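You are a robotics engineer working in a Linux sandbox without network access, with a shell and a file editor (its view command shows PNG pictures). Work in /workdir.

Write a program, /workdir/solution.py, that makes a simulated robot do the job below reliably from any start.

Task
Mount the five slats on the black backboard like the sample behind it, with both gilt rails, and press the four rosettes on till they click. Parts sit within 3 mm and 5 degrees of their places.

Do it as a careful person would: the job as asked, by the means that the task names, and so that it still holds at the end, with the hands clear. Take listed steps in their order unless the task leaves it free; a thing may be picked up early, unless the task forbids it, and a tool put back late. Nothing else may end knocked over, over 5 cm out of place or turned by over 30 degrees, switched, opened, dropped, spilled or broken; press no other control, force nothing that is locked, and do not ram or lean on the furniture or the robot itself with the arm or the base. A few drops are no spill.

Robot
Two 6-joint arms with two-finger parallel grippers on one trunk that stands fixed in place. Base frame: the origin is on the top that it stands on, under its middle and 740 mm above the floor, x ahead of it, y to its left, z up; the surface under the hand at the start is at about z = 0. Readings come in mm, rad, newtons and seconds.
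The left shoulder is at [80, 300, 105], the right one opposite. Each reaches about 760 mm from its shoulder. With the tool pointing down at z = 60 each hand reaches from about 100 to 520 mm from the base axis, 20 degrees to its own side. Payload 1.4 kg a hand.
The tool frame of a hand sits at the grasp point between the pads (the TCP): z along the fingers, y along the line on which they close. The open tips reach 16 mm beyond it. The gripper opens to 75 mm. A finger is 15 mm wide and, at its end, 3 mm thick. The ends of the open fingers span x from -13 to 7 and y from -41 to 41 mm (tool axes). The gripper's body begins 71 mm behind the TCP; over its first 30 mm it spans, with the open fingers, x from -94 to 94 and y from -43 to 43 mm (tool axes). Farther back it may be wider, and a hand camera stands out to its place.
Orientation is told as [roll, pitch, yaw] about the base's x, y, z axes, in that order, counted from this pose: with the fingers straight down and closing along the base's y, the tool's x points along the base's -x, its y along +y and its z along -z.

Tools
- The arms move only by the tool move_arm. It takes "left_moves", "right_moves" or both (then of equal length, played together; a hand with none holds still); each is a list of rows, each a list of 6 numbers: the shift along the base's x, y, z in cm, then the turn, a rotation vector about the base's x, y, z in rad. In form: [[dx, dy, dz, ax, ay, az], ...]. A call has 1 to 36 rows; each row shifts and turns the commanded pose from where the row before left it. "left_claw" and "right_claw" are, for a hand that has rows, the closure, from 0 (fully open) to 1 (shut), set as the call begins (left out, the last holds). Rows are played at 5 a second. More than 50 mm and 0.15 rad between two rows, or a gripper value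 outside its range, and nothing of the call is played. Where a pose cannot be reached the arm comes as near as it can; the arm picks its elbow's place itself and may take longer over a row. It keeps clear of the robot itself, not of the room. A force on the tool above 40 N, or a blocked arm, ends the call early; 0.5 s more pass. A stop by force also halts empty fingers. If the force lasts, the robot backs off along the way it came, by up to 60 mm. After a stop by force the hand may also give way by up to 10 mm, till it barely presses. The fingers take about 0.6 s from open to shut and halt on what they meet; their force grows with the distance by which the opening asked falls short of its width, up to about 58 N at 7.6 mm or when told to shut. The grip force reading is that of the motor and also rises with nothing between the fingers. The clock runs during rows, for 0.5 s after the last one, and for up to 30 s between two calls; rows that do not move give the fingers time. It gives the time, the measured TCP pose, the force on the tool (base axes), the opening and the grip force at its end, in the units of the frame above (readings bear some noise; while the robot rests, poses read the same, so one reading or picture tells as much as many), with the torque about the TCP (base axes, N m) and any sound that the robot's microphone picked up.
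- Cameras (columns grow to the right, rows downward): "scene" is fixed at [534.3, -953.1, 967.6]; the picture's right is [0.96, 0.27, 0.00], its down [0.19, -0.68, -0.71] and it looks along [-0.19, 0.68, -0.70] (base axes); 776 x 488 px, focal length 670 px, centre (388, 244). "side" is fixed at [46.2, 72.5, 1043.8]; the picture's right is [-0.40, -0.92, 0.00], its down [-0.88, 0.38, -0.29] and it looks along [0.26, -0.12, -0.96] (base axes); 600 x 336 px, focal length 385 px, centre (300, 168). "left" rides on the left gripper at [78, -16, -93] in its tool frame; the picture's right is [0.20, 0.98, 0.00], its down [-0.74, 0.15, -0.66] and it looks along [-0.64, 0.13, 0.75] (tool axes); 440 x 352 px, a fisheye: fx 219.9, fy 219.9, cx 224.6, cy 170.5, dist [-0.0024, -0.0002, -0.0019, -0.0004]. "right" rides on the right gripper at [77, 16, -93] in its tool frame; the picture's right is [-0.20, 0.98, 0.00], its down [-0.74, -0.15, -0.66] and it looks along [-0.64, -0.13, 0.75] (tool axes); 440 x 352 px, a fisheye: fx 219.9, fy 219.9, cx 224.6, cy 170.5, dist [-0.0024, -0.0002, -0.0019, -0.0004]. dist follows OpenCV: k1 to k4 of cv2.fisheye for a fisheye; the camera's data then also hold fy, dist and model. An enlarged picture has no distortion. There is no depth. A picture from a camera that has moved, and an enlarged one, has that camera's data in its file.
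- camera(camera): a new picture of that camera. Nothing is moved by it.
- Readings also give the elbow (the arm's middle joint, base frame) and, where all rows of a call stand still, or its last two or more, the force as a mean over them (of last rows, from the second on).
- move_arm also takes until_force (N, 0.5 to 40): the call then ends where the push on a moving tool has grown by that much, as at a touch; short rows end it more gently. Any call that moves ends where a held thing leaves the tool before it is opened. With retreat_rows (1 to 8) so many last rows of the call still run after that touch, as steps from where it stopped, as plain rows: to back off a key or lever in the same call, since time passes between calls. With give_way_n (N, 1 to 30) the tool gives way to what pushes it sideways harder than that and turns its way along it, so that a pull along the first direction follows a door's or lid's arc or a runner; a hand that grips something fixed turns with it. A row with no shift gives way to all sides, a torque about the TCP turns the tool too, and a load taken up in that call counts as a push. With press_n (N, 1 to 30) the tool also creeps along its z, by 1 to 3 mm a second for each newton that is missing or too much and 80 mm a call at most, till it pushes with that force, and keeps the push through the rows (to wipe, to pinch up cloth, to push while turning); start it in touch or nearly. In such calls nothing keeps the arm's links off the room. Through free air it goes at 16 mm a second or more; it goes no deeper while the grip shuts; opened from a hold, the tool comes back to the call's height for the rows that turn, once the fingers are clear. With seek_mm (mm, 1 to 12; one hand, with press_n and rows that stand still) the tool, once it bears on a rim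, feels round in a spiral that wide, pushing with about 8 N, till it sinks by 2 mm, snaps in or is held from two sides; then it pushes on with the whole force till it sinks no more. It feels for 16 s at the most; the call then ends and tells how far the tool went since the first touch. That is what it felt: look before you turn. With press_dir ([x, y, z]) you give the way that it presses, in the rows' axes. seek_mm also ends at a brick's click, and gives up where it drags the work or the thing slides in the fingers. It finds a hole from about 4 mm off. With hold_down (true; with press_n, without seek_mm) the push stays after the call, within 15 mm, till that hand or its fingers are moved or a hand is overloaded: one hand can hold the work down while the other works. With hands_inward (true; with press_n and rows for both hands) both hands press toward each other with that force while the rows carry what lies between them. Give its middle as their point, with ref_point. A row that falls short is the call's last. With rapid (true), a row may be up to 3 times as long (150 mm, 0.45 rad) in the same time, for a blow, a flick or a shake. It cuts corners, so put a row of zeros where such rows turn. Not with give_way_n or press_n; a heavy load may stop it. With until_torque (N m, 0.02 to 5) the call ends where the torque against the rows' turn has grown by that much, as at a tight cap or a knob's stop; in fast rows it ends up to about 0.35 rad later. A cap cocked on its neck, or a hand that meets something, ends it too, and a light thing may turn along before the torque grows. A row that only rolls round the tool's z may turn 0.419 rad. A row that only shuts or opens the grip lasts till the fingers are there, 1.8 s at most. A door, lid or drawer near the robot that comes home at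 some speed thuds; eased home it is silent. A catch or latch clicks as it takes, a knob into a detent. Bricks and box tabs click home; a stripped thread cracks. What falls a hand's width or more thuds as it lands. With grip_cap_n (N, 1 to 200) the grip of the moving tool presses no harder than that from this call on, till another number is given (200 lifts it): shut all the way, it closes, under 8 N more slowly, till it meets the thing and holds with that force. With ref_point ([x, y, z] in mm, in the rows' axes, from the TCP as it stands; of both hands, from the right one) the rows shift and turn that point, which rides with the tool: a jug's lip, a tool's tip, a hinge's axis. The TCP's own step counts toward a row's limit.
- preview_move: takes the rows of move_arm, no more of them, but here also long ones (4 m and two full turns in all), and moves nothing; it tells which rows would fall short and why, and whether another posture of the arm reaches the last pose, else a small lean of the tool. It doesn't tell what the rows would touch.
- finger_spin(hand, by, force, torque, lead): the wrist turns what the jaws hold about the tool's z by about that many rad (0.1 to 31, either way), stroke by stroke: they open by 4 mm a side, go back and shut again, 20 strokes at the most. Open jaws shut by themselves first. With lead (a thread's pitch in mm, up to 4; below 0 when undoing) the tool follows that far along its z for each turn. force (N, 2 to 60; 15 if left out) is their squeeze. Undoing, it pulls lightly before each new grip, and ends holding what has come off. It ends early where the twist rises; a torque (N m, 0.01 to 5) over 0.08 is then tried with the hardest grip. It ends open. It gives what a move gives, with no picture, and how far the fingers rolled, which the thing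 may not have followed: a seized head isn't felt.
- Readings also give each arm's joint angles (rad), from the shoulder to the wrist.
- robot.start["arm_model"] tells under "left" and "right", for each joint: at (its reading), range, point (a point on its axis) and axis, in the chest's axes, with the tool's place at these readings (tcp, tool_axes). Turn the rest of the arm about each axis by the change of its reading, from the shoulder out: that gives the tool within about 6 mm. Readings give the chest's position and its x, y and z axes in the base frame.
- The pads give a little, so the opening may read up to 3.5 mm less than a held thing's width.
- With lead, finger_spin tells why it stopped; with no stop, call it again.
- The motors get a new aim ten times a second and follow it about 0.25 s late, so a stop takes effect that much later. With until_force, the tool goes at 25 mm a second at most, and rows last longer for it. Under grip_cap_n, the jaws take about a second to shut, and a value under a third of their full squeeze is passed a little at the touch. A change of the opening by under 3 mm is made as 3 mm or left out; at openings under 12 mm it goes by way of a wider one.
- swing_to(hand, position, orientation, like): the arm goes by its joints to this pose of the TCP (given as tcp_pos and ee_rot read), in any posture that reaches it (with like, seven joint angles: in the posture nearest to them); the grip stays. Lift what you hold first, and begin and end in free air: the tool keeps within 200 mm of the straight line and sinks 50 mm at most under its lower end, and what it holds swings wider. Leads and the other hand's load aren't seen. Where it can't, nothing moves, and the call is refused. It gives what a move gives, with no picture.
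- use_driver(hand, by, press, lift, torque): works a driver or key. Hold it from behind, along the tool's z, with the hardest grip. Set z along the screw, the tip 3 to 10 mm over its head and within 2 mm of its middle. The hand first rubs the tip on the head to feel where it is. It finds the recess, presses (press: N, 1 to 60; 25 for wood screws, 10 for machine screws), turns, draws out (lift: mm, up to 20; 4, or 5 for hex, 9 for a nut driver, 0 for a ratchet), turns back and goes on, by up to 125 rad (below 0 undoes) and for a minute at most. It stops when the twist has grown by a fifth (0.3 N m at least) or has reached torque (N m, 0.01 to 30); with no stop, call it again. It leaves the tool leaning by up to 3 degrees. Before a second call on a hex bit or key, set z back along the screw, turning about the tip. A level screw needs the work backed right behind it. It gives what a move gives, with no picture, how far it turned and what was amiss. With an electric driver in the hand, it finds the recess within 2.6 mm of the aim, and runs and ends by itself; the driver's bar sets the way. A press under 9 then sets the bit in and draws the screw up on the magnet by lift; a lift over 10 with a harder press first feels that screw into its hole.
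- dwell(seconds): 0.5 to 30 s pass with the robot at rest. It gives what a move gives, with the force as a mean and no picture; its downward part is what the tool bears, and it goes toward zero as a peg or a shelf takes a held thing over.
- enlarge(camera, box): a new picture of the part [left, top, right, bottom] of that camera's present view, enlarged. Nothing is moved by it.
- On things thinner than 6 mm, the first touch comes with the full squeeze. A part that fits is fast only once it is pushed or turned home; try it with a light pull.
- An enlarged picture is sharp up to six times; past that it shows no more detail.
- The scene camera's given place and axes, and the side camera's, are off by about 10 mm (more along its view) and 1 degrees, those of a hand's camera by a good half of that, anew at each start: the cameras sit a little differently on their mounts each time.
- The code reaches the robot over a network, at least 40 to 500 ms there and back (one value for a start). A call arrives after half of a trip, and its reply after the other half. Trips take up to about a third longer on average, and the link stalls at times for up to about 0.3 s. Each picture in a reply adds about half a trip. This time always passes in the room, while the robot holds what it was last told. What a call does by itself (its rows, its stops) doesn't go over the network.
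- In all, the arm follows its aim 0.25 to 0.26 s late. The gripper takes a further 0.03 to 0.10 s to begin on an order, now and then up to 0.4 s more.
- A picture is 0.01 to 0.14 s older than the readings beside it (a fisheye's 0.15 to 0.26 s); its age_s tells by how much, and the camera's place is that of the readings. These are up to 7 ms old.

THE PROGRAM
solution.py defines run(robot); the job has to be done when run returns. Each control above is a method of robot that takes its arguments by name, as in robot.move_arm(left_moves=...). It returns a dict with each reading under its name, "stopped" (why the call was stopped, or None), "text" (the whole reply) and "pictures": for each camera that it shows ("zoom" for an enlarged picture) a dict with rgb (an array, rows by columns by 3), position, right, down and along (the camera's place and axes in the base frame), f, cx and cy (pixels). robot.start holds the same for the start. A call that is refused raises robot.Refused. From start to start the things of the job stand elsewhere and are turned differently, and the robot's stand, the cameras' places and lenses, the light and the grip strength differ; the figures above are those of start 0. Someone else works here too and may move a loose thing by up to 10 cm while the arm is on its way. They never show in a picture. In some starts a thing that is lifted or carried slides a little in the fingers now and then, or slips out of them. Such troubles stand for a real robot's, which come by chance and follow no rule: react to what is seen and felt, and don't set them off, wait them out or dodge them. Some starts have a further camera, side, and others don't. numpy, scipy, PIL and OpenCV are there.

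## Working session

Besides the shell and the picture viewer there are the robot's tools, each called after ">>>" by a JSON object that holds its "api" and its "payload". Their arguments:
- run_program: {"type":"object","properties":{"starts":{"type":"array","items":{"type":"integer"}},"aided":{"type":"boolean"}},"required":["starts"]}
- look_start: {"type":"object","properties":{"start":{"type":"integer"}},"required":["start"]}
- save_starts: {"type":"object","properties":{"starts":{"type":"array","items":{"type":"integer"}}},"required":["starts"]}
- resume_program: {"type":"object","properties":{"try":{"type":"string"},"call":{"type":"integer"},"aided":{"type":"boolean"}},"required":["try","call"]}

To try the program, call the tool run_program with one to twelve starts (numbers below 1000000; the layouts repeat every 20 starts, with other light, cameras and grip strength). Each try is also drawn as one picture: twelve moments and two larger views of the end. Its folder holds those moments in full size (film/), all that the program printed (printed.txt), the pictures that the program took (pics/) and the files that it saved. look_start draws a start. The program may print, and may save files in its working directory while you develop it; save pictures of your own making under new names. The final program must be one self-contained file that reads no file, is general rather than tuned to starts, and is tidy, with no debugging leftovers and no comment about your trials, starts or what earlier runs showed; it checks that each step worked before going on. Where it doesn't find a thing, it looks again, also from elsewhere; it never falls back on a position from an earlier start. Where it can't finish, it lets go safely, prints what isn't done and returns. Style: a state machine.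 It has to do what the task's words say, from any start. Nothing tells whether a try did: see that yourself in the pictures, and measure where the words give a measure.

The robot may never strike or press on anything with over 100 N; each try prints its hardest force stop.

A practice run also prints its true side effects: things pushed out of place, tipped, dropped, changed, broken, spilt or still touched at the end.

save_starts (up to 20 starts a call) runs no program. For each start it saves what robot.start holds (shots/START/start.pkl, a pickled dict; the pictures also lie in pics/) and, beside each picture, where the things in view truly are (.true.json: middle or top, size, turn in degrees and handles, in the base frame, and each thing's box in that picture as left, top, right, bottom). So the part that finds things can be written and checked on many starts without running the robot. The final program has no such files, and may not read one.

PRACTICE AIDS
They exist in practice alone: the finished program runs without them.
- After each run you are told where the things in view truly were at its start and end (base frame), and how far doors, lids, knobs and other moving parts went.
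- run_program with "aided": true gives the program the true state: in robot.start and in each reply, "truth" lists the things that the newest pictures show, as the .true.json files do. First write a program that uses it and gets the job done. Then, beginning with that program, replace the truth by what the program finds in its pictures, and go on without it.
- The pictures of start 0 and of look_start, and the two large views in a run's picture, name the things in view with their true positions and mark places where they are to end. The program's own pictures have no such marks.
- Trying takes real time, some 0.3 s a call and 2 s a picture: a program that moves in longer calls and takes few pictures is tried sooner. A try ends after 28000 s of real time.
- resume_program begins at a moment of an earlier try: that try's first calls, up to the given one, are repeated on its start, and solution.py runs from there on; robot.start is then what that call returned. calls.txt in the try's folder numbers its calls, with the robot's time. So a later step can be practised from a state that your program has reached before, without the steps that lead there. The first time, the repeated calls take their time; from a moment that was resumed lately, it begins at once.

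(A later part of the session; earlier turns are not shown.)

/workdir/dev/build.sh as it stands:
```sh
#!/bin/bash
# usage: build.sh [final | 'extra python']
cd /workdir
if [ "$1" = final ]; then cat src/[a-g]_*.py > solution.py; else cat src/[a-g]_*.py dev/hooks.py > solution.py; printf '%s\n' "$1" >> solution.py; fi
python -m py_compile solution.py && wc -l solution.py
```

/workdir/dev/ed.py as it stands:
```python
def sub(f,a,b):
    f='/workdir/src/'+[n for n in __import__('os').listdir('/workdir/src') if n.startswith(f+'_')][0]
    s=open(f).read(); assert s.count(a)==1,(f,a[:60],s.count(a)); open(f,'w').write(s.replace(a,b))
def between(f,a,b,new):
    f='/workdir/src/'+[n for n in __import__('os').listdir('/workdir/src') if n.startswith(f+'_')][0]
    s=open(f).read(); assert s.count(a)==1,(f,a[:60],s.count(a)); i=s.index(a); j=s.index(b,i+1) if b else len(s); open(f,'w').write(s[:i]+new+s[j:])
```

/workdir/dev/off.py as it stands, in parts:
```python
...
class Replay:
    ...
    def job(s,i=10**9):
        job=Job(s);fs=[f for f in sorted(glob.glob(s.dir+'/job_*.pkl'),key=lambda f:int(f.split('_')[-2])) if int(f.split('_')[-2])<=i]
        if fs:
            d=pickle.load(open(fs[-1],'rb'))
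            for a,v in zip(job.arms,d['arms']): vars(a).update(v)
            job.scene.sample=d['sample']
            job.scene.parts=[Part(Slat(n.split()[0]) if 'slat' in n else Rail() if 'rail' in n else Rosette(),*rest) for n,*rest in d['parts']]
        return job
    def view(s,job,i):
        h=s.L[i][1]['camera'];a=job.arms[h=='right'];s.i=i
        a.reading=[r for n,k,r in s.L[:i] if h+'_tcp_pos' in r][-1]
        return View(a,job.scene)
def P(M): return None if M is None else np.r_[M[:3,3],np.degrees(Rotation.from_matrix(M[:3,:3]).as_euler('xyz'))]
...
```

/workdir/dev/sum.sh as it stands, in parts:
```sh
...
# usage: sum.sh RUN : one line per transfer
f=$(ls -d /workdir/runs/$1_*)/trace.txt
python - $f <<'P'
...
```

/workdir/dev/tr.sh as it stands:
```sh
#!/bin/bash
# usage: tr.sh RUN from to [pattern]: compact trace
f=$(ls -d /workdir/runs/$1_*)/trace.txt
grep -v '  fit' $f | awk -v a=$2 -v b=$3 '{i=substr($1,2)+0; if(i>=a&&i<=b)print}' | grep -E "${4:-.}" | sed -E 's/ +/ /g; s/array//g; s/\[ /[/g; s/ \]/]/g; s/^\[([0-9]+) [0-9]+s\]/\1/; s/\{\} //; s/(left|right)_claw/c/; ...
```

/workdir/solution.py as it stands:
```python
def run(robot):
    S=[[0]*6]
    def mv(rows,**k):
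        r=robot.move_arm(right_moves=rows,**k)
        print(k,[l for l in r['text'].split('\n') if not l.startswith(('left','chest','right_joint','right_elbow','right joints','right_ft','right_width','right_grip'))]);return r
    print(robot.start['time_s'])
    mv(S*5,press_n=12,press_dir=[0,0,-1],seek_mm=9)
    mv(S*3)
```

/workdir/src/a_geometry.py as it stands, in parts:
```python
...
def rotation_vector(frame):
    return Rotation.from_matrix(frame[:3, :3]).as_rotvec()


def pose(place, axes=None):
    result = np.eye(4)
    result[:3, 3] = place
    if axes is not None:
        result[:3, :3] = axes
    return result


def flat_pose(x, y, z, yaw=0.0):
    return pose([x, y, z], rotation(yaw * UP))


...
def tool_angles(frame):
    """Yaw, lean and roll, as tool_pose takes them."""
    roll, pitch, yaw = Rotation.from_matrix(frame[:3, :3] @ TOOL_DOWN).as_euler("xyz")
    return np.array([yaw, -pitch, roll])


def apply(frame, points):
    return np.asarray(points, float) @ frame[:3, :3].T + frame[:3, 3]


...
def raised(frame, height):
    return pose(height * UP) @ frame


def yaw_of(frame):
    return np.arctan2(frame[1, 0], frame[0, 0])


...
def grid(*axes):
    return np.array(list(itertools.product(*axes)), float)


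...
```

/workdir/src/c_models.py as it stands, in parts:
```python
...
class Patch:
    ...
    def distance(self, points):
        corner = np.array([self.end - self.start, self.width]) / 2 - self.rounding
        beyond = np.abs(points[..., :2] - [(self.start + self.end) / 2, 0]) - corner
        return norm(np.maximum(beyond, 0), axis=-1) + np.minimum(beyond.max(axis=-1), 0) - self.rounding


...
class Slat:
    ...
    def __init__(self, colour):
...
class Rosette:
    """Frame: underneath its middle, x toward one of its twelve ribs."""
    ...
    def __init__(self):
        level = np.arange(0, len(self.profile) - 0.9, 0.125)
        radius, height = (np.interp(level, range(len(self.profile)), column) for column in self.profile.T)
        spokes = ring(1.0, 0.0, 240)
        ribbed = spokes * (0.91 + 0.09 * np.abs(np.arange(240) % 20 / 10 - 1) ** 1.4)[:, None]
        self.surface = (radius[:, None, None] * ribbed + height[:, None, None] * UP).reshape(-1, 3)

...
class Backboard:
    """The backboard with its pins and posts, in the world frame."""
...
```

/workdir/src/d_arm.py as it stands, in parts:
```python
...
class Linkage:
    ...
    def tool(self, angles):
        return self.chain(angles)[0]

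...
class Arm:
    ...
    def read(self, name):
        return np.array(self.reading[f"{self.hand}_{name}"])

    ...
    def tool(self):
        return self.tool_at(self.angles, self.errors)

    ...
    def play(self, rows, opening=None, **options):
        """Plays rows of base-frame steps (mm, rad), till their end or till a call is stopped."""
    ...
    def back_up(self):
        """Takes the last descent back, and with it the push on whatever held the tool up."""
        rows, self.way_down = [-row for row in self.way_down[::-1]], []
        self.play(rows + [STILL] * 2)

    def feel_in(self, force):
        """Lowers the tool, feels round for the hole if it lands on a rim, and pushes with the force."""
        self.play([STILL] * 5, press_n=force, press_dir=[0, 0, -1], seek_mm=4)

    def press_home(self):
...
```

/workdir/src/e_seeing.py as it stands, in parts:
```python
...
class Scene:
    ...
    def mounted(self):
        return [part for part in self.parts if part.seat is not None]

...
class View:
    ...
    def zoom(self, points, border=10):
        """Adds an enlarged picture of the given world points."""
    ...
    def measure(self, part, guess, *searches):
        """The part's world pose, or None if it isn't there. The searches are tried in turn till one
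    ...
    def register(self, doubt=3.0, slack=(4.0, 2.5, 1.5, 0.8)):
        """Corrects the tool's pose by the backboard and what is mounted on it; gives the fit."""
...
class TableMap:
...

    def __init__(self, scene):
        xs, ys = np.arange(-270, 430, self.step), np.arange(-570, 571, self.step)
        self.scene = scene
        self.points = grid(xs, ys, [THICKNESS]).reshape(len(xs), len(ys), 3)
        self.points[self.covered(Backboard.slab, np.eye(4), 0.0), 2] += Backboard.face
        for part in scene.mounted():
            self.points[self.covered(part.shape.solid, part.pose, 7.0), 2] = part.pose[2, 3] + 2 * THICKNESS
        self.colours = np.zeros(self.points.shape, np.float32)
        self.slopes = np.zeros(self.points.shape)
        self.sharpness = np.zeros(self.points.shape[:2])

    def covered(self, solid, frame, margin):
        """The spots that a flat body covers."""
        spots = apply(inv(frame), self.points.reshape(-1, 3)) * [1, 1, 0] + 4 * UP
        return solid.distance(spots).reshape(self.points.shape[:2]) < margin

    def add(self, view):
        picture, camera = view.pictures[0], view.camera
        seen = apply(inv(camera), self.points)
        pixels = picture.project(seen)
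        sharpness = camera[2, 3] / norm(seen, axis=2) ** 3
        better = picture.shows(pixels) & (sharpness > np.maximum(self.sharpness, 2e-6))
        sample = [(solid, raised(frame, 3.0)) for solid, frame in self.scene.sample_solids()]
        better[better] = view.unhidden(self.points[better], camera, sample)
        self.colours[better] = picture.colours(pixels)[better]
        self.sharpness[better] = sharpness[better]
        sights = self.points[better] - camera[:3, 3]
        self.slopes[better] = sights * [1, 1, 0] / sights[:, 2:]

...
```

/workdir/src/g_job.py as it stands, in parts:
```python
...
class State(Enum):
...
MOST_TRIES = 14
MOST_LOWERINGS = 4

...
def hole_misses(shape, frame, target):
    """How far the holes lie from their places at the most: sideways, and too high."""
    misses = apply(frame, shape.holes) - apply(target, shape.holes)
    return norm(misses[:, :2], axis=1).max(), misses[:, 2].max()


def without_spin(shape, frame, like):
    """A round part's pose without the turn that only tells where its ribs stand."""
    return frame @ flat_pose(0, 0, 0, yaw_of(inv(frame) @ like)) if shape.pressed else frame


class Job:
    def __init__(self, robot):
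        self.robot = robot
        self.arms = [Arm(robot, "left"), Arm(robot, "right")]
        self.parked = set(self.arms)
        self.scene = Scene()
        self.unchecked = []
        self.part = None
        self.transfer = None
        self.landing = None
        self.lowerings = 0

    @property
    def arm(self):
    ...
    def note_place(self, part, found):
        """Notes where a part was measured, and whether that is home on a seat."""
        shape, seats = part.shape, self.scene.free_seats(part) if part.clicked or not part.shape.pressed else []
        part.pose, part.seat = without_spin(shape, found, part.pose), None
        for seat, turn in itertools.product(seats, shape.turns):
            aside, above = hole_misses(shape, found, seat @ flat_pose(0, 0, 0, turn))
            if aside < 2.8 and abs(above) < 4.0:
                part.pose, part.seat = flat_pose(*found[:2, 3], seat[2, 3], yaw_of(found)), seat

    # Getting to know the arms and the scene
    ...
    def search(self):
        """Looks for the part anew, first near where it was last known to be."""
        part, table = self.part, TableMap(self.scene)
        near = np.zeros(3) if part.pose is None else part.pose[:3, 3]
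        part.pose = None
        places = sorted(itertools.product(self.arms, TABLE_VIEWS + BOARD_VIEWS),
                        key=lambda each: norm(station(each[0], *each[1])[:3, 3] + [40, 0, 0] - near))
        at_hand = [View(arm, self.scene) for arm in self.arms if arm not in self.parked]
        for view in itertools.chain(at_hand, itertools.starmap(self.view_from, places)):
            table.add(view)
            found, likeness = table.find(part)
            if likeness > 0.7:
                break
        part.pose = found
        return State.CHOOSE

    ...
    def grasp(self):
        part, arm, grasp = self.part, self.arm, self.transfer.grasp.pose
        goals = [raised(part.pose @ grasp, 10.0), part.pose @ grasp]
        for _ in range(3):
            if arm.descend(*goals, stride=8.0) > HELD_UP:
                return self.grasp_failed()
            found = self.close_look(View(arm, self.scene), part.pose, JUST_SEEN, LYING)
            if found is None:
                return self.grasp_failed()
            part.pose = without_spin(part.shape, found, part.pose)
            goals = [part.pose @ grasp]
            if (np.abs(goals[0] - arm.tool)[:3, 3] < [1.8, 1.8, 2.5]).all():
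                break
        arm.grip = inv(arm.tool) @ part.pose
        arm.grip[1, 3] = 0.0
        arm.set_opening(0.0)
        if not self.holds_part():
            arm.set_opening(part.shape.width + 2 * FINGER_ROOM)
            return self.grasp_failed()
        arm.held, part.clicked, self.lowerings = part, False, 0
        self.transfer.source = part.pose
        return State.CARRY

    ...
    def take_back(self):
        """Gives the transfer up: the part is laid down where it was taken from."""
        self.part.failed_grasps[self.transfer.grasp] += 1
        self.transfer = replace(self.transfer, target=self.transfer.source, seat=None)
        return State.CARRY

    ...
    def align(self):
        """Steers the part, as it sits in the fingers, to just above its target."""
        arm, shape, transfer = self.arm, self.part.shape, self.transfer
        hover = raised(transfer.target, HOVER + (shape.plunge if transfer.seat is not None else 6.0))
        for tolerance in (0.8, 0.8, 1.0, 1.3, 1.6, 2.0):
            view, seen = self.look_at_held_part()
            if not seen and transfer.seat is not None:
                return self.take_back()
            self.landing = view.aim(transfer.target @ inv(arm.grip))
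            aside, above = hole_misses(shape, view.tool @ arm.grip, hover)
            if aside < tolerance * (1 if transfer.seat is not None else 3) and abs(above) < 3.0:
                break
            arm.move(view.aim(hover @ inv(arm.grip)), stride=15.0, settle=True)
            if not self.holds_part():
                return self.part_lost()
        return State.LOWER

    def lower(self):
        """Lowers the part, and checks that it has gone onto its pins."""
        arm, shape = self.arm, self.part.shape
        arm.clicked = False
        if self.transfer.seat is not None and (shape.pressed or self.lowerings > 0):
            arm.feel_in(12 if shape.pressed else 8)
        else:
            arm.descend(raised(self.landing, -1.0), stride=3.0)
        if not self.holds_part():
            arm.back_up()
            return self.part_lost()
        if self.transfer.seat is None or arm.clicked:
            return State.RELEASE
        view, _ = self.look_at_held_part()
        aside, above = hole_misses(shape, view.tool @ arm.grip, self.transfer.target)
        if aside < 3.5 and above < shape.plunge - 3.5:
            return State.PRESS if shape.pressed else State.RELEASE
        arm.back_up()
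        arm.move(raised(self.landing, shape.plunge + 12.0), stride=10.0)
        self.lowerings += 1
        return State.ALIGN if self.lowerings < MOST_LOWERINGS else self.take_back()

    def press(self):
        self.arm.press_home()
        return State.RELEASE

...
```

View /workdir/tmp/a.png

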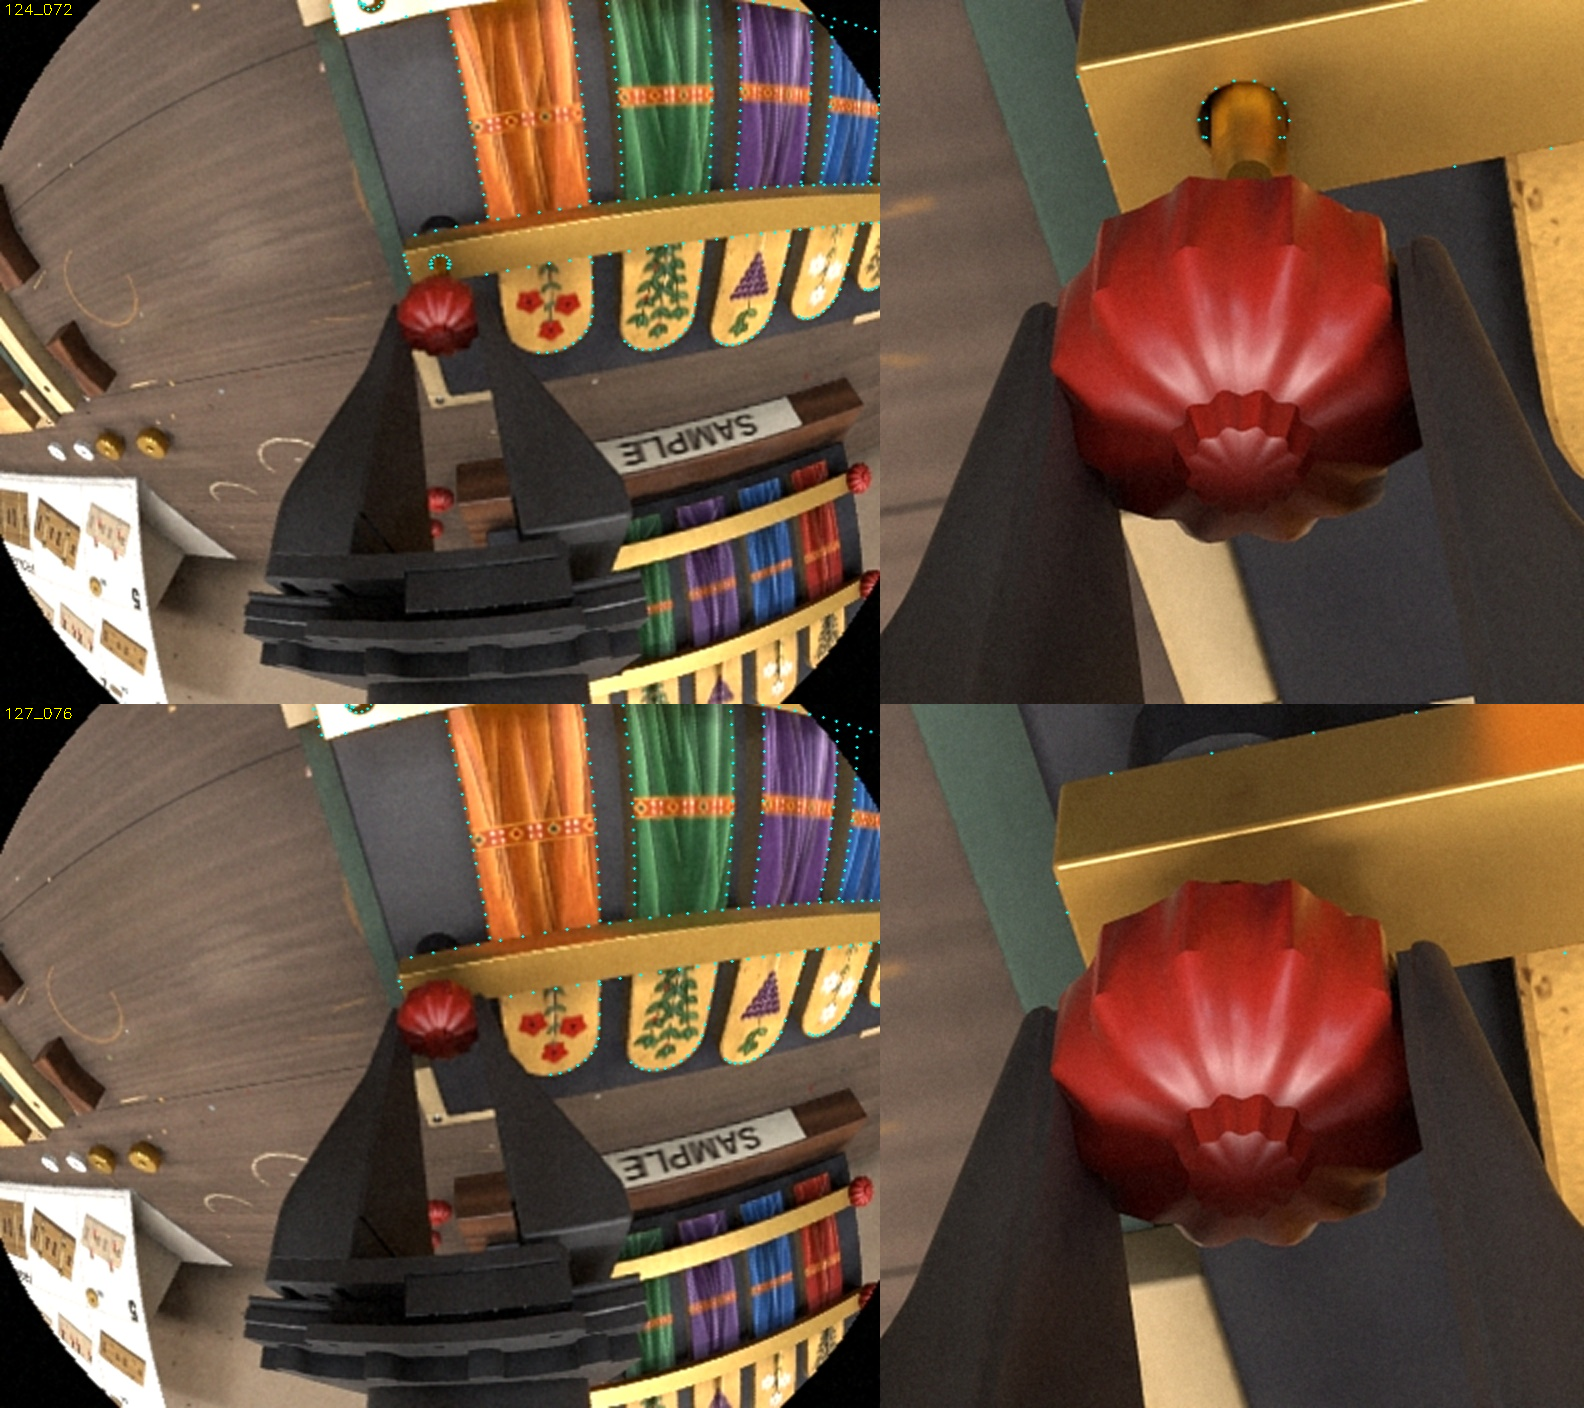

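```bash
cd /workdir && cat > tmp/t.py <<'E'
exec(open('dev/off.py').read())
R=Replay('016')
TABLE_DOUBT=30
for i,true in ((72,[341.5,-224,0]),(222,[341.5,-224,0]),(226,[341.5,-224,0]),(172,[285.5,-203,0]),(92,[230.5,141,0]),(95,[230.5,141,0])):
    while R.L[i][0]!='camera': i+=1
    j=R.job(i);v=R.view(j,i);p=min(j.scene.parts[7:],key=lambda p:norm(p.pose[:3,3]-true));v.zoom(apply(p.pose,Rosette.details[0]))
    print(i,v.tool[:3,3],np.degrees(tool_angles(v.tool)),P(v.measure(p,pose(true),LYING)),true)
# register with nominal landmarks
for i in (23,28,123,126,129,148,161,166):
    while R.L[i][0]!='camera': i+=1
    out=[]
    for nominal in (0,1):
        j=R.job(i)
        if nominal:
            for p in j.scene.mounted(): p.pose=flat_pose(*p.seat[:3,3],yaw_of(p.pose))
        v=R.view(j,i)
        if R.L[i+1][0]=='enlarge': v.zoom(np.array([[47.5,-148,50.]]))
        t=v.tool;v.register();out+=[(v.tool-t)[:3,3],np.degrees(rotation_vector(v.tool@inv(t)))]
    print(i,*out)
E
python tmp/t.py
```

```text
72 [ 315.37 -234.94   50.49] [15.12 20.01 -0.39] [ 340.39 -223.58   -3.35   -0.1     0.04  -23.41] [341.5, -224, 0]
222 [ 327.01 -227.49   54.22] [-0.12 20.41 -0.23] [ 341.05 -226.7    -3.26   -0.06    0.19    6.46] [341.5, -224, 0]
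228 [ 336.3  -226.11   15.91] [ 0.07 19.8   0.06] [ 341.03 -225.99   -3.02   -0.03    0.14    6.35] [341.5, -224, 0]
173 [ 280.03 -228.1    48.18] [77.36 38.01 -3.42] [ 284.67 -200.82   -2.46    0.03    0.1    -5.94] [285.5, -203, 0]
92 [210.96 143.26  52.26] [-0.14 37.94  0.02] [230.95 138.81  -2.7   -0.09   0.03  -0.28] [230.5, 141, 0]
95 [223.45 138.24  13.79] [ 0.16 36.95  0.06] [230.14 139.6   -3.04  -0.2    0.08   3.71] [230.5, 141, 0]
23 [ 0.97 -0.88  1.31] [ 0.21  0.62 -0.15] [-1.09 -0.95  1.98] [ 0.27  0.22 -0.04]
28 [ 2.4  -0.68 -0.46] [-0.15  0.56 -0.15] [-0.39 -1.12  1.04] [0.17 0.07 0.13]
123 [2.3  0.67 0.52] [0.32 0.41 0.05] [0.98 0.44 0.04] [0.71 0.12 0.18]
126 [1.39 0.08 0.33] [ 0.34  0.25 -0.18] [-0.19 -0.12  1.49] [ 0.28  0.09 -0.07]
129 [ 0.84 -0.08  0.94] [ 0.38  0.32 -0.18] [-1.1  -0.56  1.96] [ 0.43  0.09 -0.17]
148 [ 0.68 -0.14  1.1 ] [ 0.32  0.33 -0.34] [-0.66 -0.45  0.76] [ 0.72  0.09 -0.22]
161 [1.01 0.71 0.91] [0.19 0.31 0.02] [0.29 0.63 0.74] [0.45 0.15 0.31]
166 [1.37 0.85 0.17] [0.39 0.32 0.03] [-1.05  0.4   1.63] [ 0.32  0.02 -0.12]
```

```bash
cd /workdir && cat > tmp/e.py <<'E'
exec(open('dev/ed.py').read())
sub('g','''            if aside < 2.8 and abs(above) < 4.0:
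                part.pose, part.seat = flat_pose(*found[:2, 3], seat[2, 3], yaw_of(found)), seat
''','''            if aside < 5.0 and abs(above) < 4.0:
                part.pose, part.seat = flat_pose(*seat[:3, 3], yaw_of(found)), seat
''')
sub('g','''def without_spin(''','''def likeliest_offset(failures):
    """Where a part most likely goes onto its pins, given the offsets at which it came down on them."""
    offsets = grid(*[np.arange(-3, 3.1, 0.25)] * 2, [0])
    odds = np.exp(-norm(offsets, axis=1) ** 2 / 2)
    for failure in failures:
        odds *= 1.02 - np.exp(-(norm((offsets - failure)[:, :2], axis=1) / 1.4) ** 4)
    return offsets[odds.argmax()]


def without_spin(''')
sub('g','''        self.lowerings = 0

    @property''','''        self.failed_offsets = []

    @property''')
sub('g','''        arm.held, part.clicked, self.lowerings = part, False, 0
''','''        arm.held, part.clicked, self.failed_offsets = part, False, []
''')
sub('g','''        hover = raised(transfer.target, HOVER + (shape.plunge if transfer.seat is not None else 6.0))
''','''        target = pose(likeliest_offset(self.failed_offsets)) @ transfer.target
        hover = raised(target, HOVER + (shape.plunge if transfer.seat is not None else 6.0))
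''')
sub('g','view.aim(transfer.target @ inv(arm.grip))','view.aim(target @ inv(arm.grip))')
sub('g','''        if self.transfer.seat is not None and (shape.pressed or self.lowerings > 0):
            arm.feel_in(12 if shape.pressed else 8)
''','''        if self.transfer.seat is not None and shape.pressed:
            arm.feel_in(12)
''')
between('g','        aside, above = hole_misses(shape, view.tool @ arm.grip, self.transfer.target)','    def press(self)','''        found = view.tool @ arm.grip
        aside, above = hole_misses(shape, found, self.transfer.target)
        if aside < 4.0 and above < shape.plunge - 3.5:
            return State.PRESS if shape.pressed else State.RELEASE
        arm.back_up()
        self.failed_offsets.append((found - self.transfer.target)[:3, 3])
        return State.ALIGN if len(self.failed_offsets) < MOST_LOWERINGS else self.take_back()

''')
sub('g','MOST_LOWERINGS = 4','MOST_LOWERINGS = 6')
sub('g','likeness > 0.7','likeness > 0.6')
sub('d','''        self.play([STILL] * 5, press_n=force, press_dir=[0, 0, -1], seek_mm=4)
''','''        self.way_down += [np.r_[-6 * UP, 0, 0, 0]] * 3
        self.play([STILL] * 5, press_n=force, press_dir=[0, 0, -1], seek_mm=4)
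''')
between('e','    def __init__(self, scene):\n        xs, ys','    def add(self, view)','''    def __init__(self, scene):
        xs, ys = np.arange(-270, 430, self.step), np.arange(-570, 571, self.step)
        self.scene = scene
        self.points = grid(xs, ys, [THICKNESS]).reshape(len(xs), len(ys), 3)
        self.colours = np.zeros(self.points.shape, np.float32)
        self.slopes = np.zeros(self.points.shape)
        self.sharpness = np.zeros(self.points.shape[:2])
        self.points[self.covered(Backboard.slab, np.eye(4), 0.0), 2] += Backboard.face
        for part in scene.mounted():
            self.points[self.covered(part.shape.solid, part.pose, 7.0), 2] = part.pose[2, 3] + 2 * THICKNESS

    def covered(self, solid, frame, margin):
        """The spots in which a flat body shows, given the slant at which each spot was seen."""
        near = norm(self.points - frame[:3, 3], axis=2) < np.abs(solid.corners).max() * 1.5 + 60
        levels = frame[2, 3] + np.array([0.0, 7.0, 14.0])[:, None, None]
        spots = self.points[near] + self.slopes[near] * (levels - self.points[near][:, 2:])
        spots = apply(inv(frame), spots.reshape(-1, 3)) * [1, 1, 0] + 4 * UP
        near[near] = (solid.distance(spots).reshape(3, -1) < margin).any(axis=0)
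        return near

''')
E
python tmp/e.py && dev/build.sh ""
```

```text
1725 solution.py
```

>>> {"api": "run_program", "payload": {"starts": [3,1]}}

```text
start 3: the program ran to its end; ended at 1054 s after 425 calls; force stops 0; side effects: none; picture: runs/018_start3/film.png
truly, at the start (base frame, mm): small red slat middle [285.0, -323.0, 6.0], turned -93.0 degrees; small blue slat middle [327.0, 220.0, 6.0], turned -92.0 degrees; small purple slat middle [278.0, -237.0, 6.0], turned -92.0 degrees; small green slat middle [392.0, 365.0, 6.0], turned 90.0 degrees; small orange slat middle [278.0, 284.0, 6.0], turned -90.0 degrees; gilt rail middle [498.0, 166.0, 6.0], turned -90.0 degrees; gilt rail middle [491.0, -206.0, 6.0], turned -84.0 degrees; red rosette middle [549.0, 189.0, 9.0], turned 26.0 degrees; red rosette middle [549.0, 320.0, 9.0], turned -129.0 degrees; red rosette middle [554.0, -241.0, 9.0], turned 98.0 degrees; red rosette middle [434.0, -346.0, 9.0], turned 87.0 degrees; medium butterfly key middle [369.0, -427.0, 11.0], turned -86.0 degrees; brass thumb nut middle [464.0, -428.0, 8.0], turned 90.0 degrees; large butterfly key middle [264.0, -427.0, 11.0], turned -95.0 degrees; brass thumb nut middle [464.0, -491.0, 8.0], turned 90.0 degrees; pale batten middle [314.0, -493.0, 9.0], turned -89.0 degrees
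truly, at the end (base frame, mm): small red slat middle [317.0, 96.0, 26.0], turned -90.0 degrees; small blue slat middle [323.0, 42.0, 26.0], turned -90.0 degrees; small purple slat middle [327.0, -12.0, 26.0], turned -90.0 degrees; small green slat middle [323.0, -66.0, 26.0], turned -90.0 degrees; small orange slat middle [317.0, -120.0, 26.0], turned -90.0 degrees; gilt rail middle [344.0, -12.0, 38.0], turned -90.0 degrees; gilt rail middle [249.0, -12.0, 38.0], turned -90.0 degrees; red rosette middle [249.0, -160.0, 53.0], turned -115.0 degrees; red rosette middle [344.0, 136.0, 53.0], turned -130.0 degrees; red rosette middle [249.0, 136.0, 53.0], turned 162.0 degrees; red rosette middle [344.0, -160.0, 53.0], turned 87.0 degrees; large butterfly key middle [264.0, -427.0, 11.0], turned -95.0 degrees; medium butterfly key middle [369.0, -427.0, 11.0], turned -86.0 degrees; pale batten middle [314.0, -493.0, 9.0], turned -89.0 degrees; brass thumb nut middle [464.0, -428.0, 8.0], turned 90.0 degrees; brass thumb nut middle [464.0, -491.0, 8.0], turned 90.0 degrees

start 1: the program ran to its end; ended at 861 s after 378 calls; force stops 0; side effects: none; picture: runs/018_start1/film.png
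truly, at the start (base frame, mm): small red slat middle [325.0, -271.0, 6.0], turned -85.0 degrees; small blue slat middle [237.0, 253.0, 6.0], turned -88.0 degrees; small purple slat middle [263.0, -180.0, 6.0], turned -98.0 degrees; small green slat middle [265.0, 415.0, 6.0], turned -94.0 degrees; small orange slat middle [282.0, 325.0, 6.0], turned -95.0 degrees; gilt rail middle [428.0, 224.0, 6.0], turned -90.0 degrees; gilt rail middle [447.0, -140.0, 6.0], turned -90.0 degrees; red rosette middle [553.0, 230.0, 9.0], turned 64.0 degrees; red rosette middle [480.0, 280.0, 9.0], turned 122.0 degrees; red rosette middle [572.0, -179.0, 9.0], turned 116.0 degrees; red rosette middle [545.0, -234.0, 9.0], turned 108.0 degrees; brass thumb nut middle [414.0, -378.0, 8.0], turned 90.0 degrees; medium butterfly key middle [319.0, -377.0, 11.0], turned -86.0 degrees; brass thumb nut middle [414.0, -441.0, 8.0], turned 90.0 degrees; pale batten middle [264.0, -443.0, 9.0], turned -89.0 degrees; large butterfly key middle [214.0, -377.0, 11.0], turned -95.0 degrees
truly, at the end (base frame, mm): small red slat middle [266.0, 146.0, 26.0], turned -90.0 degrees; small blue slat middle [272.0, 91.0, 26.0], turned -90.0 degrees; small purple slat middle [277.0, 38.0, 26.0], turned -90.0 degrees; small green slat middle [273.0, -16.0, 26.0], turned -90.0 degrees; small orange slat middle [267.0, -71.0, 26.0], turned -89.0 degrees; gilt rail middle [199.0, 38.0, 38.0], turned -90.0 degrees; gilt rail middle [293.0, 37.0, 38.0], turned -90.0 degrees; red rosette middle [294.0, -110.0, 53.0], turned 92.0 degrees; red rosette middle [293.0, 186.0, 53.0], turned 46.0 degrees; red rosette middle [199.0, -111.0, 53.0], turned 115.0 degrees; red rosette middle [198.0, 185.0, 53.0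], turned -179.0 degrees; large butterfly key middle [214.0, -377.0, 11.0], turned -95.0 degrees; medium butterfly key middle [319.0, -377.0, 11.0], turned -86.0 degrees; pale batten middle [264.0, -443.0, 9.0], turned -89.0 degrees; brass thumb nut middle [414.0, -378.0, 8.0], turned 90.0 degrees; brass thumb nut middle [414.0, -441.0, 8.0], turned 90.0 degrees
```

```bash
cd /workdir && sed -i 's#\$(ls -d /workdir/runs/\$1_\*)#$(ls -d /workdir/runs/${1/_/_start}* | head -1)#' dev/sum.sh dev/tr.sh && sed -i "s#def rundir(run):.*#def rundir(run): return sorted(glob.glob('/workdir/runs/'+run.replace('_','_start')+'*'))[0]#" dev/off.py && dev/sum.sh 018_3; echo; dev/sum.sh 018_1
```

```text
 SURVEY [red, blue, purple, green, orange] [243.71 -0.58 0. 0. 0. -0. ] B? f75 f89 f80 f78 f81 f93 f85 f100 f99 f99 f98
58 red R(-29,-312 y0 l20)->(0,108 y0) c4.7: Ap G C Al.. Lo. Re!
74 orange L(-31,300 y0 l-0)->(0,27 y0)~ c0.1: Ap G
80 orange L(-41,297 y1 l12)->(0,-108 y0) c8.6: Ap? SEARCH f65
84 orange L(-52,297 y0 l-0)->(-128,40 y-90)~ c3.4: Ap G C Al.. Lo Re
100 orange L(-128,34 y-90 l19)->(0,-108 y0) c2.4: Ap G C Al... Lo. Re!
121 blue L(14,237 y0 l-0)->(0,54 y0) c3.1: Ap G C Al... Lo. Re!
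139 green L(110,378 y-0 l-0)->(-128,-40 y-90)~ c0.1: Ap G C Al.. Lo Re
157 green R(-127,-29 y90 l-0)->(0,-54 y0) c3.4: Ap G C Al... Lo. Re!
181 purple R(-40,-225 y0 l-0)->(0,0 y0) c3.3: Ap G C Al.. Lo. Re!
199 INSPECT.....
203 gilt R(201,-258 y96 l10)->(-48,0 y90) c1.4: Ap G C Al...... Lo. Re!
248 gilt L(203,245 y-90 l20)->(48,0 y-90) c2.1: Ap G C Al..... Lo. Re!
293 INSPECT..
296 rosette L(253,335 y0 l10)->(48,148 y0) c1.1: Ap G C Al.. Lo<snap> Re!
318 rosette R(251,-232 y0 l20)->(-48,148 y60) c2.0: Ap G C Al... Lo<snap> Re!
344 rosette R(135,-334 y0 l-0)->(48,-148 y0) c0.0: Ap G C Al.. Lo<snap> Re!
366 rosette L(256,208 y90 l-20)->(-48,-148 y180) c10.9: Ap G
372 rosette L(252,203 y90 l-10)->(110,235 y-60)~ c3.2: Ap G C Al.. Lo Re
397 rosette L(108,240 y-90 l20)->(-48,-148 y-75) c2.0: Ap G C Al.. Lo<snap> Re!
417 INSPECT?..?.?.
424 FINISH end 1054s

 SURVEY [red, blue, purple, green, orange] [243.57 1.08 0. 0. 0. 0.12] f84 f91 f67 f82 f81 f94 f86 f100 f99 f85 f82
56 red R(61,-311 y6 l20)->(0,108 y0) c4.0: Ap G C Al... Lo. Re!
74 orange L(22,290 y-6 l20)->(0,-108 y0) c3.2: Ap G C Al.... Lo. Re!
95 blue L(-25,219 y0 l-0)->(0,54 y0) c3.1: Ap G C Al... Lo. Re!
115 green L(2,380 y-6 l-0)->(0,-54 y0) c3.2: Ap G C Al.. Lo. Re!
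132 purple R(-7,-217 y-6 l-0)->(0,0 y0) c3.6: Ap G C Al.... Lo. Re!
155 INSPECT.....
159 gilt L(182,247 y-90 l-0)->(-48,0 y-90) c0.1: Ap G C Al.. Lo. Re!
190 gilt R(200,-240 y90 l10)->(48,0 y90) c1.7: Ap G C Al... Lo. Re!
227 INSPECT..
231 rosette L(231,241 y75 l-0)->(48,148 y-0) c0.1: Ap G C Al.. Lo<snap> Re!
250 rosette R(288,-273 y0 l20)->(-48,148 y75) c2.0: Ap G C Al..... Lo<snap> Re!
280 rosette L(300,200 y-75 l44)->(170,-260 y-30)~ c32.1: Ap
284 rosette L(305,197 y-90 l37)->(110,-235 y-15)~ c41.8: Ap G C Alr.r.r.{ w 22.3 F None left hand out of reach, approached as far as the arm can: row 5 (row 5: the}r. Lo{ w 22.3 F None left hand out of reach, approached as far as the arm can: row 9 (row 9: the} Rer
317 rosette R(120,-235 y75 l0)->(48,-148 y0) c0.1: Ap G C Al... Lo<snap> Re!
341 rosette R(314,-221 y0 l20)->(-48,-148 y0) c2.8: Ap G C Al..... Lo<snap> Re!
369 INSPECT...??.
377 FINISH end 861s
```

View /workdir/runs/018_start3/film.png

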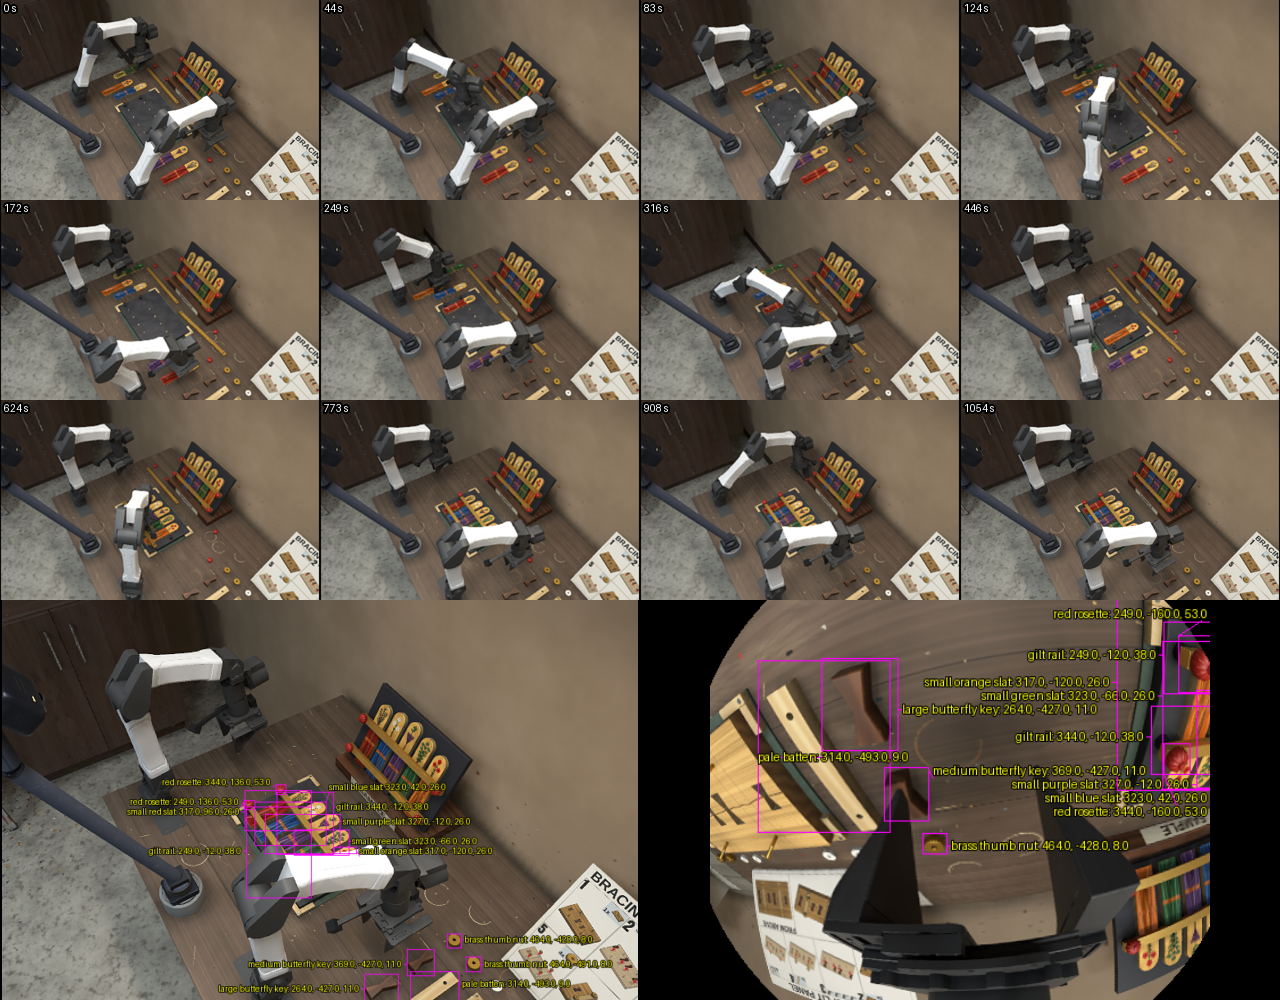

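```bash
cd /workdir && W=200 dev/tr.sh 018_3 74 90; echo;  W=200 dev/tr.sh 018_3 366 382; echo; W=330 dev/tr.sh 018_1 280 317
```

```text
74 register True 93 [0.4 -1.7 -1.1] [-0.1 0.1 0.0]
74 measure red slat [0. 108.5 19.3 0.2 0. -0.0] d [0. 0.5 -0.6 0.2 0. -0.0] paint 85 sup [100]
74 note red slat SEATED
74 CHOOSE red slat
74 plan orange slat ('left', 'pick', ([-31. , 300. , 18.5]), ([0., -0., 0.]), 'to', ([0., 27., 20., 0., 0., 0.]), ([0., -0., 0.]), False, 0.1)
74 APPROACH orange slat
75 mv r 5 [300.4, 98.1, 95.9] w 48.0 F [-1.6, -3.8, -1.7] 
76 mv r 17 [299.5, -351.5, 105.9] w 48.0 F [-1.8, 0.5, -1.4] 
77 mv l 8 {'c': 0.3} [269.8, 284.7, 47.8] w 51.1 F [-0.1, 0.4, 0.9] 
78 measure orange slat [-51.0 297.4 -3.3 0.2 7.8 0.8] d [-9.0 -2.6 -3.3 0.2 7.8 0.8] paint 61 sup [32, 48]
78 note orange slat loose
78 GRASP orange slat
79 mv l 25 [260.3, 283.4, 14.8] w 51.1 F [0.6, 0.3, 7.2] 
80 mv l 8 [270.6, 284.4, 45.9] w 51.1 F [0.7, -0.1, -0.1] 
80 CHOOSE orange slat
80 plan orange slat ('left', 'pick', ([-41.4, 297.4, 13.0]), ([0.7, 12.2 , 0.2]), 'to', ([0., -108., 20., 0., 0., 0.]), ([0., 20., 0.]), True, 8.6)
80 APPROACH orange slat
81 mv l 6 [269.7, 284.8, 83.9] w 51.1 F [-0.7, 0.0, -1.6] 
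82 mv l 9 {'c': 0.3} [253.8, 282.2, 48.1] w 51.1 F [-0.1, -0.3, 1.3] 
83 measure orange slat None d None paint None sup [39, 42]
83 SEARCH orange slat
84 find orange slat [-96. 297. 0. 0. 0. 0.] likeness=65
84 CHOOSE orange slat
84 plan orange slat ('left', 'pick', ([-52. , 297. , 18.5]), ([0., -0., 0.]), 'to', ([-128., 40., 0., 0., 0., -90.]), ([-90., -0., 0.]), False, 3.4)
84 APPROACH orange slat
85 mv l 6 [253.4, 282.1, 86.3] w 51.1 F [-0.8, 0.3, -1.6] 
86 mv l 9 {'c': 0.3} [248.3, 282.4, 49.4] w 51.1 F [0.0, -0.2, 1.2] 
87 measure orange slat [-95.1 297.4 0.9 0.0 0.5 0.0] d [0.9 0.4 0.9 0.0 0.5 0.0] paint 89 sup [94]
87 note orange slat loose
87 GRASP orange slat
88 mv l 24 [249.3, 282.9, 16.1] w 51.1 F [0.6, -0.0, 2.9] 
89 measure orange slat [-94.6 296.8 1.2 0.1 0.9 0.2] d [0.5 -0.6 0.2 0.1 0.3 0.1] paint 87 sup [95]
90 mv l 3 {'c': 1.0} [249.2, 282.9, 16.1] w 39.0 F [1.7, -0.1, 2.3] 
90 CARRY orange slat

366 measure rosette [46.9 -148.2 44.7 0.1 0.0 -2.2] d [-0.5 -0.2 0.7 0.1 0.0 -2.2] paint 98 sup [85, 75, 85]
366 note rosette SEATED
366 CHOOSE rosette
366 plan rosette ('left', 'pick', ([255.7, 207.7, 19.3]), ([90., -20., 0.]), 'to', ([-47.5, -148. , 44. , 0. , 0. , 90.]), ([180., -20., 0.]), True, 10.9)
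366 APPROACH rosette
367 mv r 9 [300.8, -351.7, 107.1] w 32.0 F [2.8, -0.4, 1.2] 
368 mv l 26 {'c': 0.5} [552.2, 202.3, 51.3] w 35.5 F [-5.3, -0.2, -1.1] 
370 measure rosette [251.4 202.5 -4.8 0.2 0.2 -4.4] d [-4.2 -2.3 -4.8 0.2 0.2 -4.4] paint 93 sup [81, 80, 80]
370 note rosette loose
370 GRASP rosette
371 mv l 25 [546.1, 190.4, 19.2] w 35.5 F [-2.8, 1.2, 1.5] 
372 mv l 8 [551.8, 198.8, 52.8] w 35.5 F [-4.4, -0.3, -1.0] 
372 CHOOSE rosette
372 plan rosette ('left', 'pick', ([251.5, 203.4 , 14.6]), ([90.0, -9.7, 0.2]), 'to', ([110., 235., 0., 0., 0., -150.]), ([-60., -10., 0.]), False, 3.2)
372 APPROACH rosette
373 mv l 9 [433.0, 199.4, 83.3] w 35.5 F [3.7, 0.2, 0.9] 
374 mv l 10 {'c': 0.5} [547.6, 191.0, 50.2] w 35.5 F [0.4, -0.2, 0.9] 
376 measure rosette [252.9 205.1 -3.2 0.3 0.0 25.7] d [1.4 2.6 1.5 0.0 -0.0 25.7] paint 88 sup [75, 78, 76]
376 note rosette loose
376 GRASP rosette
377 mv l 25 [548.5, 191.8, 18.9] w 35.5 F [-0.2, 0.2, 2.3] 
379 measure rosette [252.2 204.5 -3.0 0.2 0.2 -3.2] d [-0.6 -0.6 0.2 -0.0 0.0 -3.2] paint 82 sup [60, 58, 60, 57, 59, 59]
380 mv l 20 [548.6, 191.0, 18.7] w 35.5 F [-2.2, 0.0, 1.8] 
382 measure rosette [252.2 203.3 -3.0 0.1 0.2 -3.6] d [-0.0 -1.1 0. -0.0 -0.0 -3.6] paint 83 sup [61, 60, 60, 62, 62, 61]

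280 measure rosette [-47.1 148.9 43.7 -0.1 -0.0 89.9] d [0.9 -0.1 -0.2 -0.1 -0.0 14.9] paint 99 sup [68, 96, 95]
280 note rosette SEATED
280 CHOOSE rosette
280 plan rosette ('left', 'pick', ([300.1, 200.3, 16.4]), ([-75., 44., 0.]), 'to', ([170., -260., 0., 0., 0., 45.]), ([-30., 44., 0.]), False, 32.1)
280 APPROACH rosette
281 mv r 19 [251.6, -300.5, 108.7] w 32.0 F [-0.0, 0.2, -0.2] 
282 mv l 25 {'c': 0.5} [549.1, 256.1, 54.7] w 35.3 F [0.6, 0.4, 0.2] 
284 measure rosette [305.1 189.6 -1.8 0.0 0.0 3.4] d [2.8 -2.6 -1.8 0.0 0.0 3.4] paint 97 sup [85, 80, 85]
284 note rosette loose
284 CHOOSE rosette
284 plan rosette ('left', 'pick', ([305.1, 197.0, 15.3]), ([-89.9, 36.9, -0.0]), 'to', ([110., -235., 0., 0., 0., 75.]), ([-15., 37., 0.]), False, 41.8)
284 APPROACH rosette
285 mv l 10 [392.6, 255.2, 86.1] w 35.3 F [2.6, 0.3, 0.3] 
286 mv l 13 {'c': 0.5} [550.9, 246.4, 50.5] w 35.3 F [2.2, 0.6, 0.3] 
288 measure rosette [305.5 189.7 -1.9 -0.0 0. 3.2] d [0.4 0.1 -0.1 -0.1 -0.0 3.2] paint 90 sup [88, 87, 88]
288 note rosette loose
288 GRASP rosette
289 mv l 25 [560.7, 235.4, 19.2] w 35.3 F [2.8, 1.2, 0.2] 
291 measure rosette [305.6 188.6 -1.3 0.1 -0.1 -9.3] d [0.0 -1.1 0.6 0.2 -0.1 -9.3] paint 95 sup [68, 68, 72]
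292 mv l 20 [560.3, 235.4, 19.1] w 35.3 F [6.1, 2.0, 1.0] 
294 measure rosette [306. 188.0 -1.4 0.3 -0.2 0.6] d [0.3 -0.6 -0.1 0.2 -0.0 0.6] paint 97 sup [85, 81, 81]
295 mv l 20 [559.9, 236.4, 19.3] w 35.6 F [0.2, 1.9, -1.2] 
297 measure rosette [305.1 187.4 -1.7 0.4 -0.0 -9.0] d [-0.8 -0.5 -0.2 0.0 0.1 -9.0] paint 98 sup [79, 71, 80]
298 mv l 3 {'c': 1.0} [563.1, 236.3, 19.0] w 26.3 F [11.2, 2.1, 1.8] 
298 CARRY rosette
299 mv l 10 [378.6, 239.6, 87.4] w 22.3 F [3.1, 0.3, 0.5] 
300 mv l 36 [330.8, -190.4, 49.6] w 22.3 F None 
301 mv l 2 [330.8, -190.4, 49.7] w 22.3 F [-0.3, 0.6, -0.3] 
301 ALIGN rosette
303 measure rosette [91.9 -232.5 27.2 0.2 -1.3 74.3] d [-0.1 0.1 0.1 1.0 -0.7 -0.4] paint 96 sup [92, 86, 89]
303 register False 64 [0. 0. 0.] [-0. 0. 0.]
303 misses [-18.0 2.4 16.7]
304 mv l 21 [351.9, -192.8, 38.2] w 22.3 F [1.2, -3.5, 0.3] 
306 measure rosette [112.6 -234.3 14.9 0.4 -0.7 74.7] d [0.1 0.4 0.0 0.5 -0.9 -0.6] paint 94 sup [89, 84, 88]
306 register False 27 [0. 0. 0.] [-0. -0. 0.]
306 misses [2.6 0.6 4.4]
307 mv l 20 [349.8, -191.3, 36.9] w 22.3 F [0.2, -0.9, 0.2] 
309 measure rosette [109.5 -233.6 14.5 0.6 0.2 74.9] d [-0.0 0.2 0.0 0.4 0.1 -0.5] paint 95 sup [94, 87, 89]
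309 register False 43 [0. 0. 0.] [-0. 0. 0.]
309 misses [-0.4 1.3 4.0]
310 mv l 20 [350.0, -192.3, 34.0] w 22.3 F None left hand out of reach, approached as far as the arm can: row 5 (row 5: the arm would meet the other arm; short by 5.0 mm and 0.0 rad)
312 measure rosette [109.9 -234.1 11.1 0.5 1.0 74.3] d [-0.1 0.1 -0. 0.1 0.7 -0.9] paint 94 sup [94, 86, 89]
312 register False 60 [0. 0. 0.] [0. -0. 0.]
312 misses [-0.0 0.9 0.6]
312 LOWER rosette
313 mv l 24 [351.0, -191.3, 33.0] w 22.3 F None left hand out of reach, approached as far as the arm can: row 9 (row 9: the arm would meet the other arm; short by 4.0 mm and 0.0 rad)
313 RELEASE rosette
314 mv l 3 {'c': 0.5} [350.9, -191.4, 33.2] w 32.4 F [-0.1, 1.5, -0.3] 
315 mv l 7 [336.7, -188.3, 57.2] w 32.4 F [2.5, -5.0, -0.1] 
316 register False 34 [0. 0. 0.] [-0. -0. 0.]
317 measure rosette [120.3 -234.1 -0.9 0.0 -0.0 76.4] d [3.4 -9.7 -0.9 0.0 -0.0 1.4] paint 99 sup [87, 86, 82]
317 note rosette loose
317 CHOOSE rosette
317 plan rosette ('right', 'pick', ([120.0, -235.1, 18.4]), ([75. , 0.0, 0.0]), 'to', ([47.5, -148. , 44. , 0. , 0. , 0.]), ([0., -0., 0.]), True, 0.1)
317 APPROACH rosette
```

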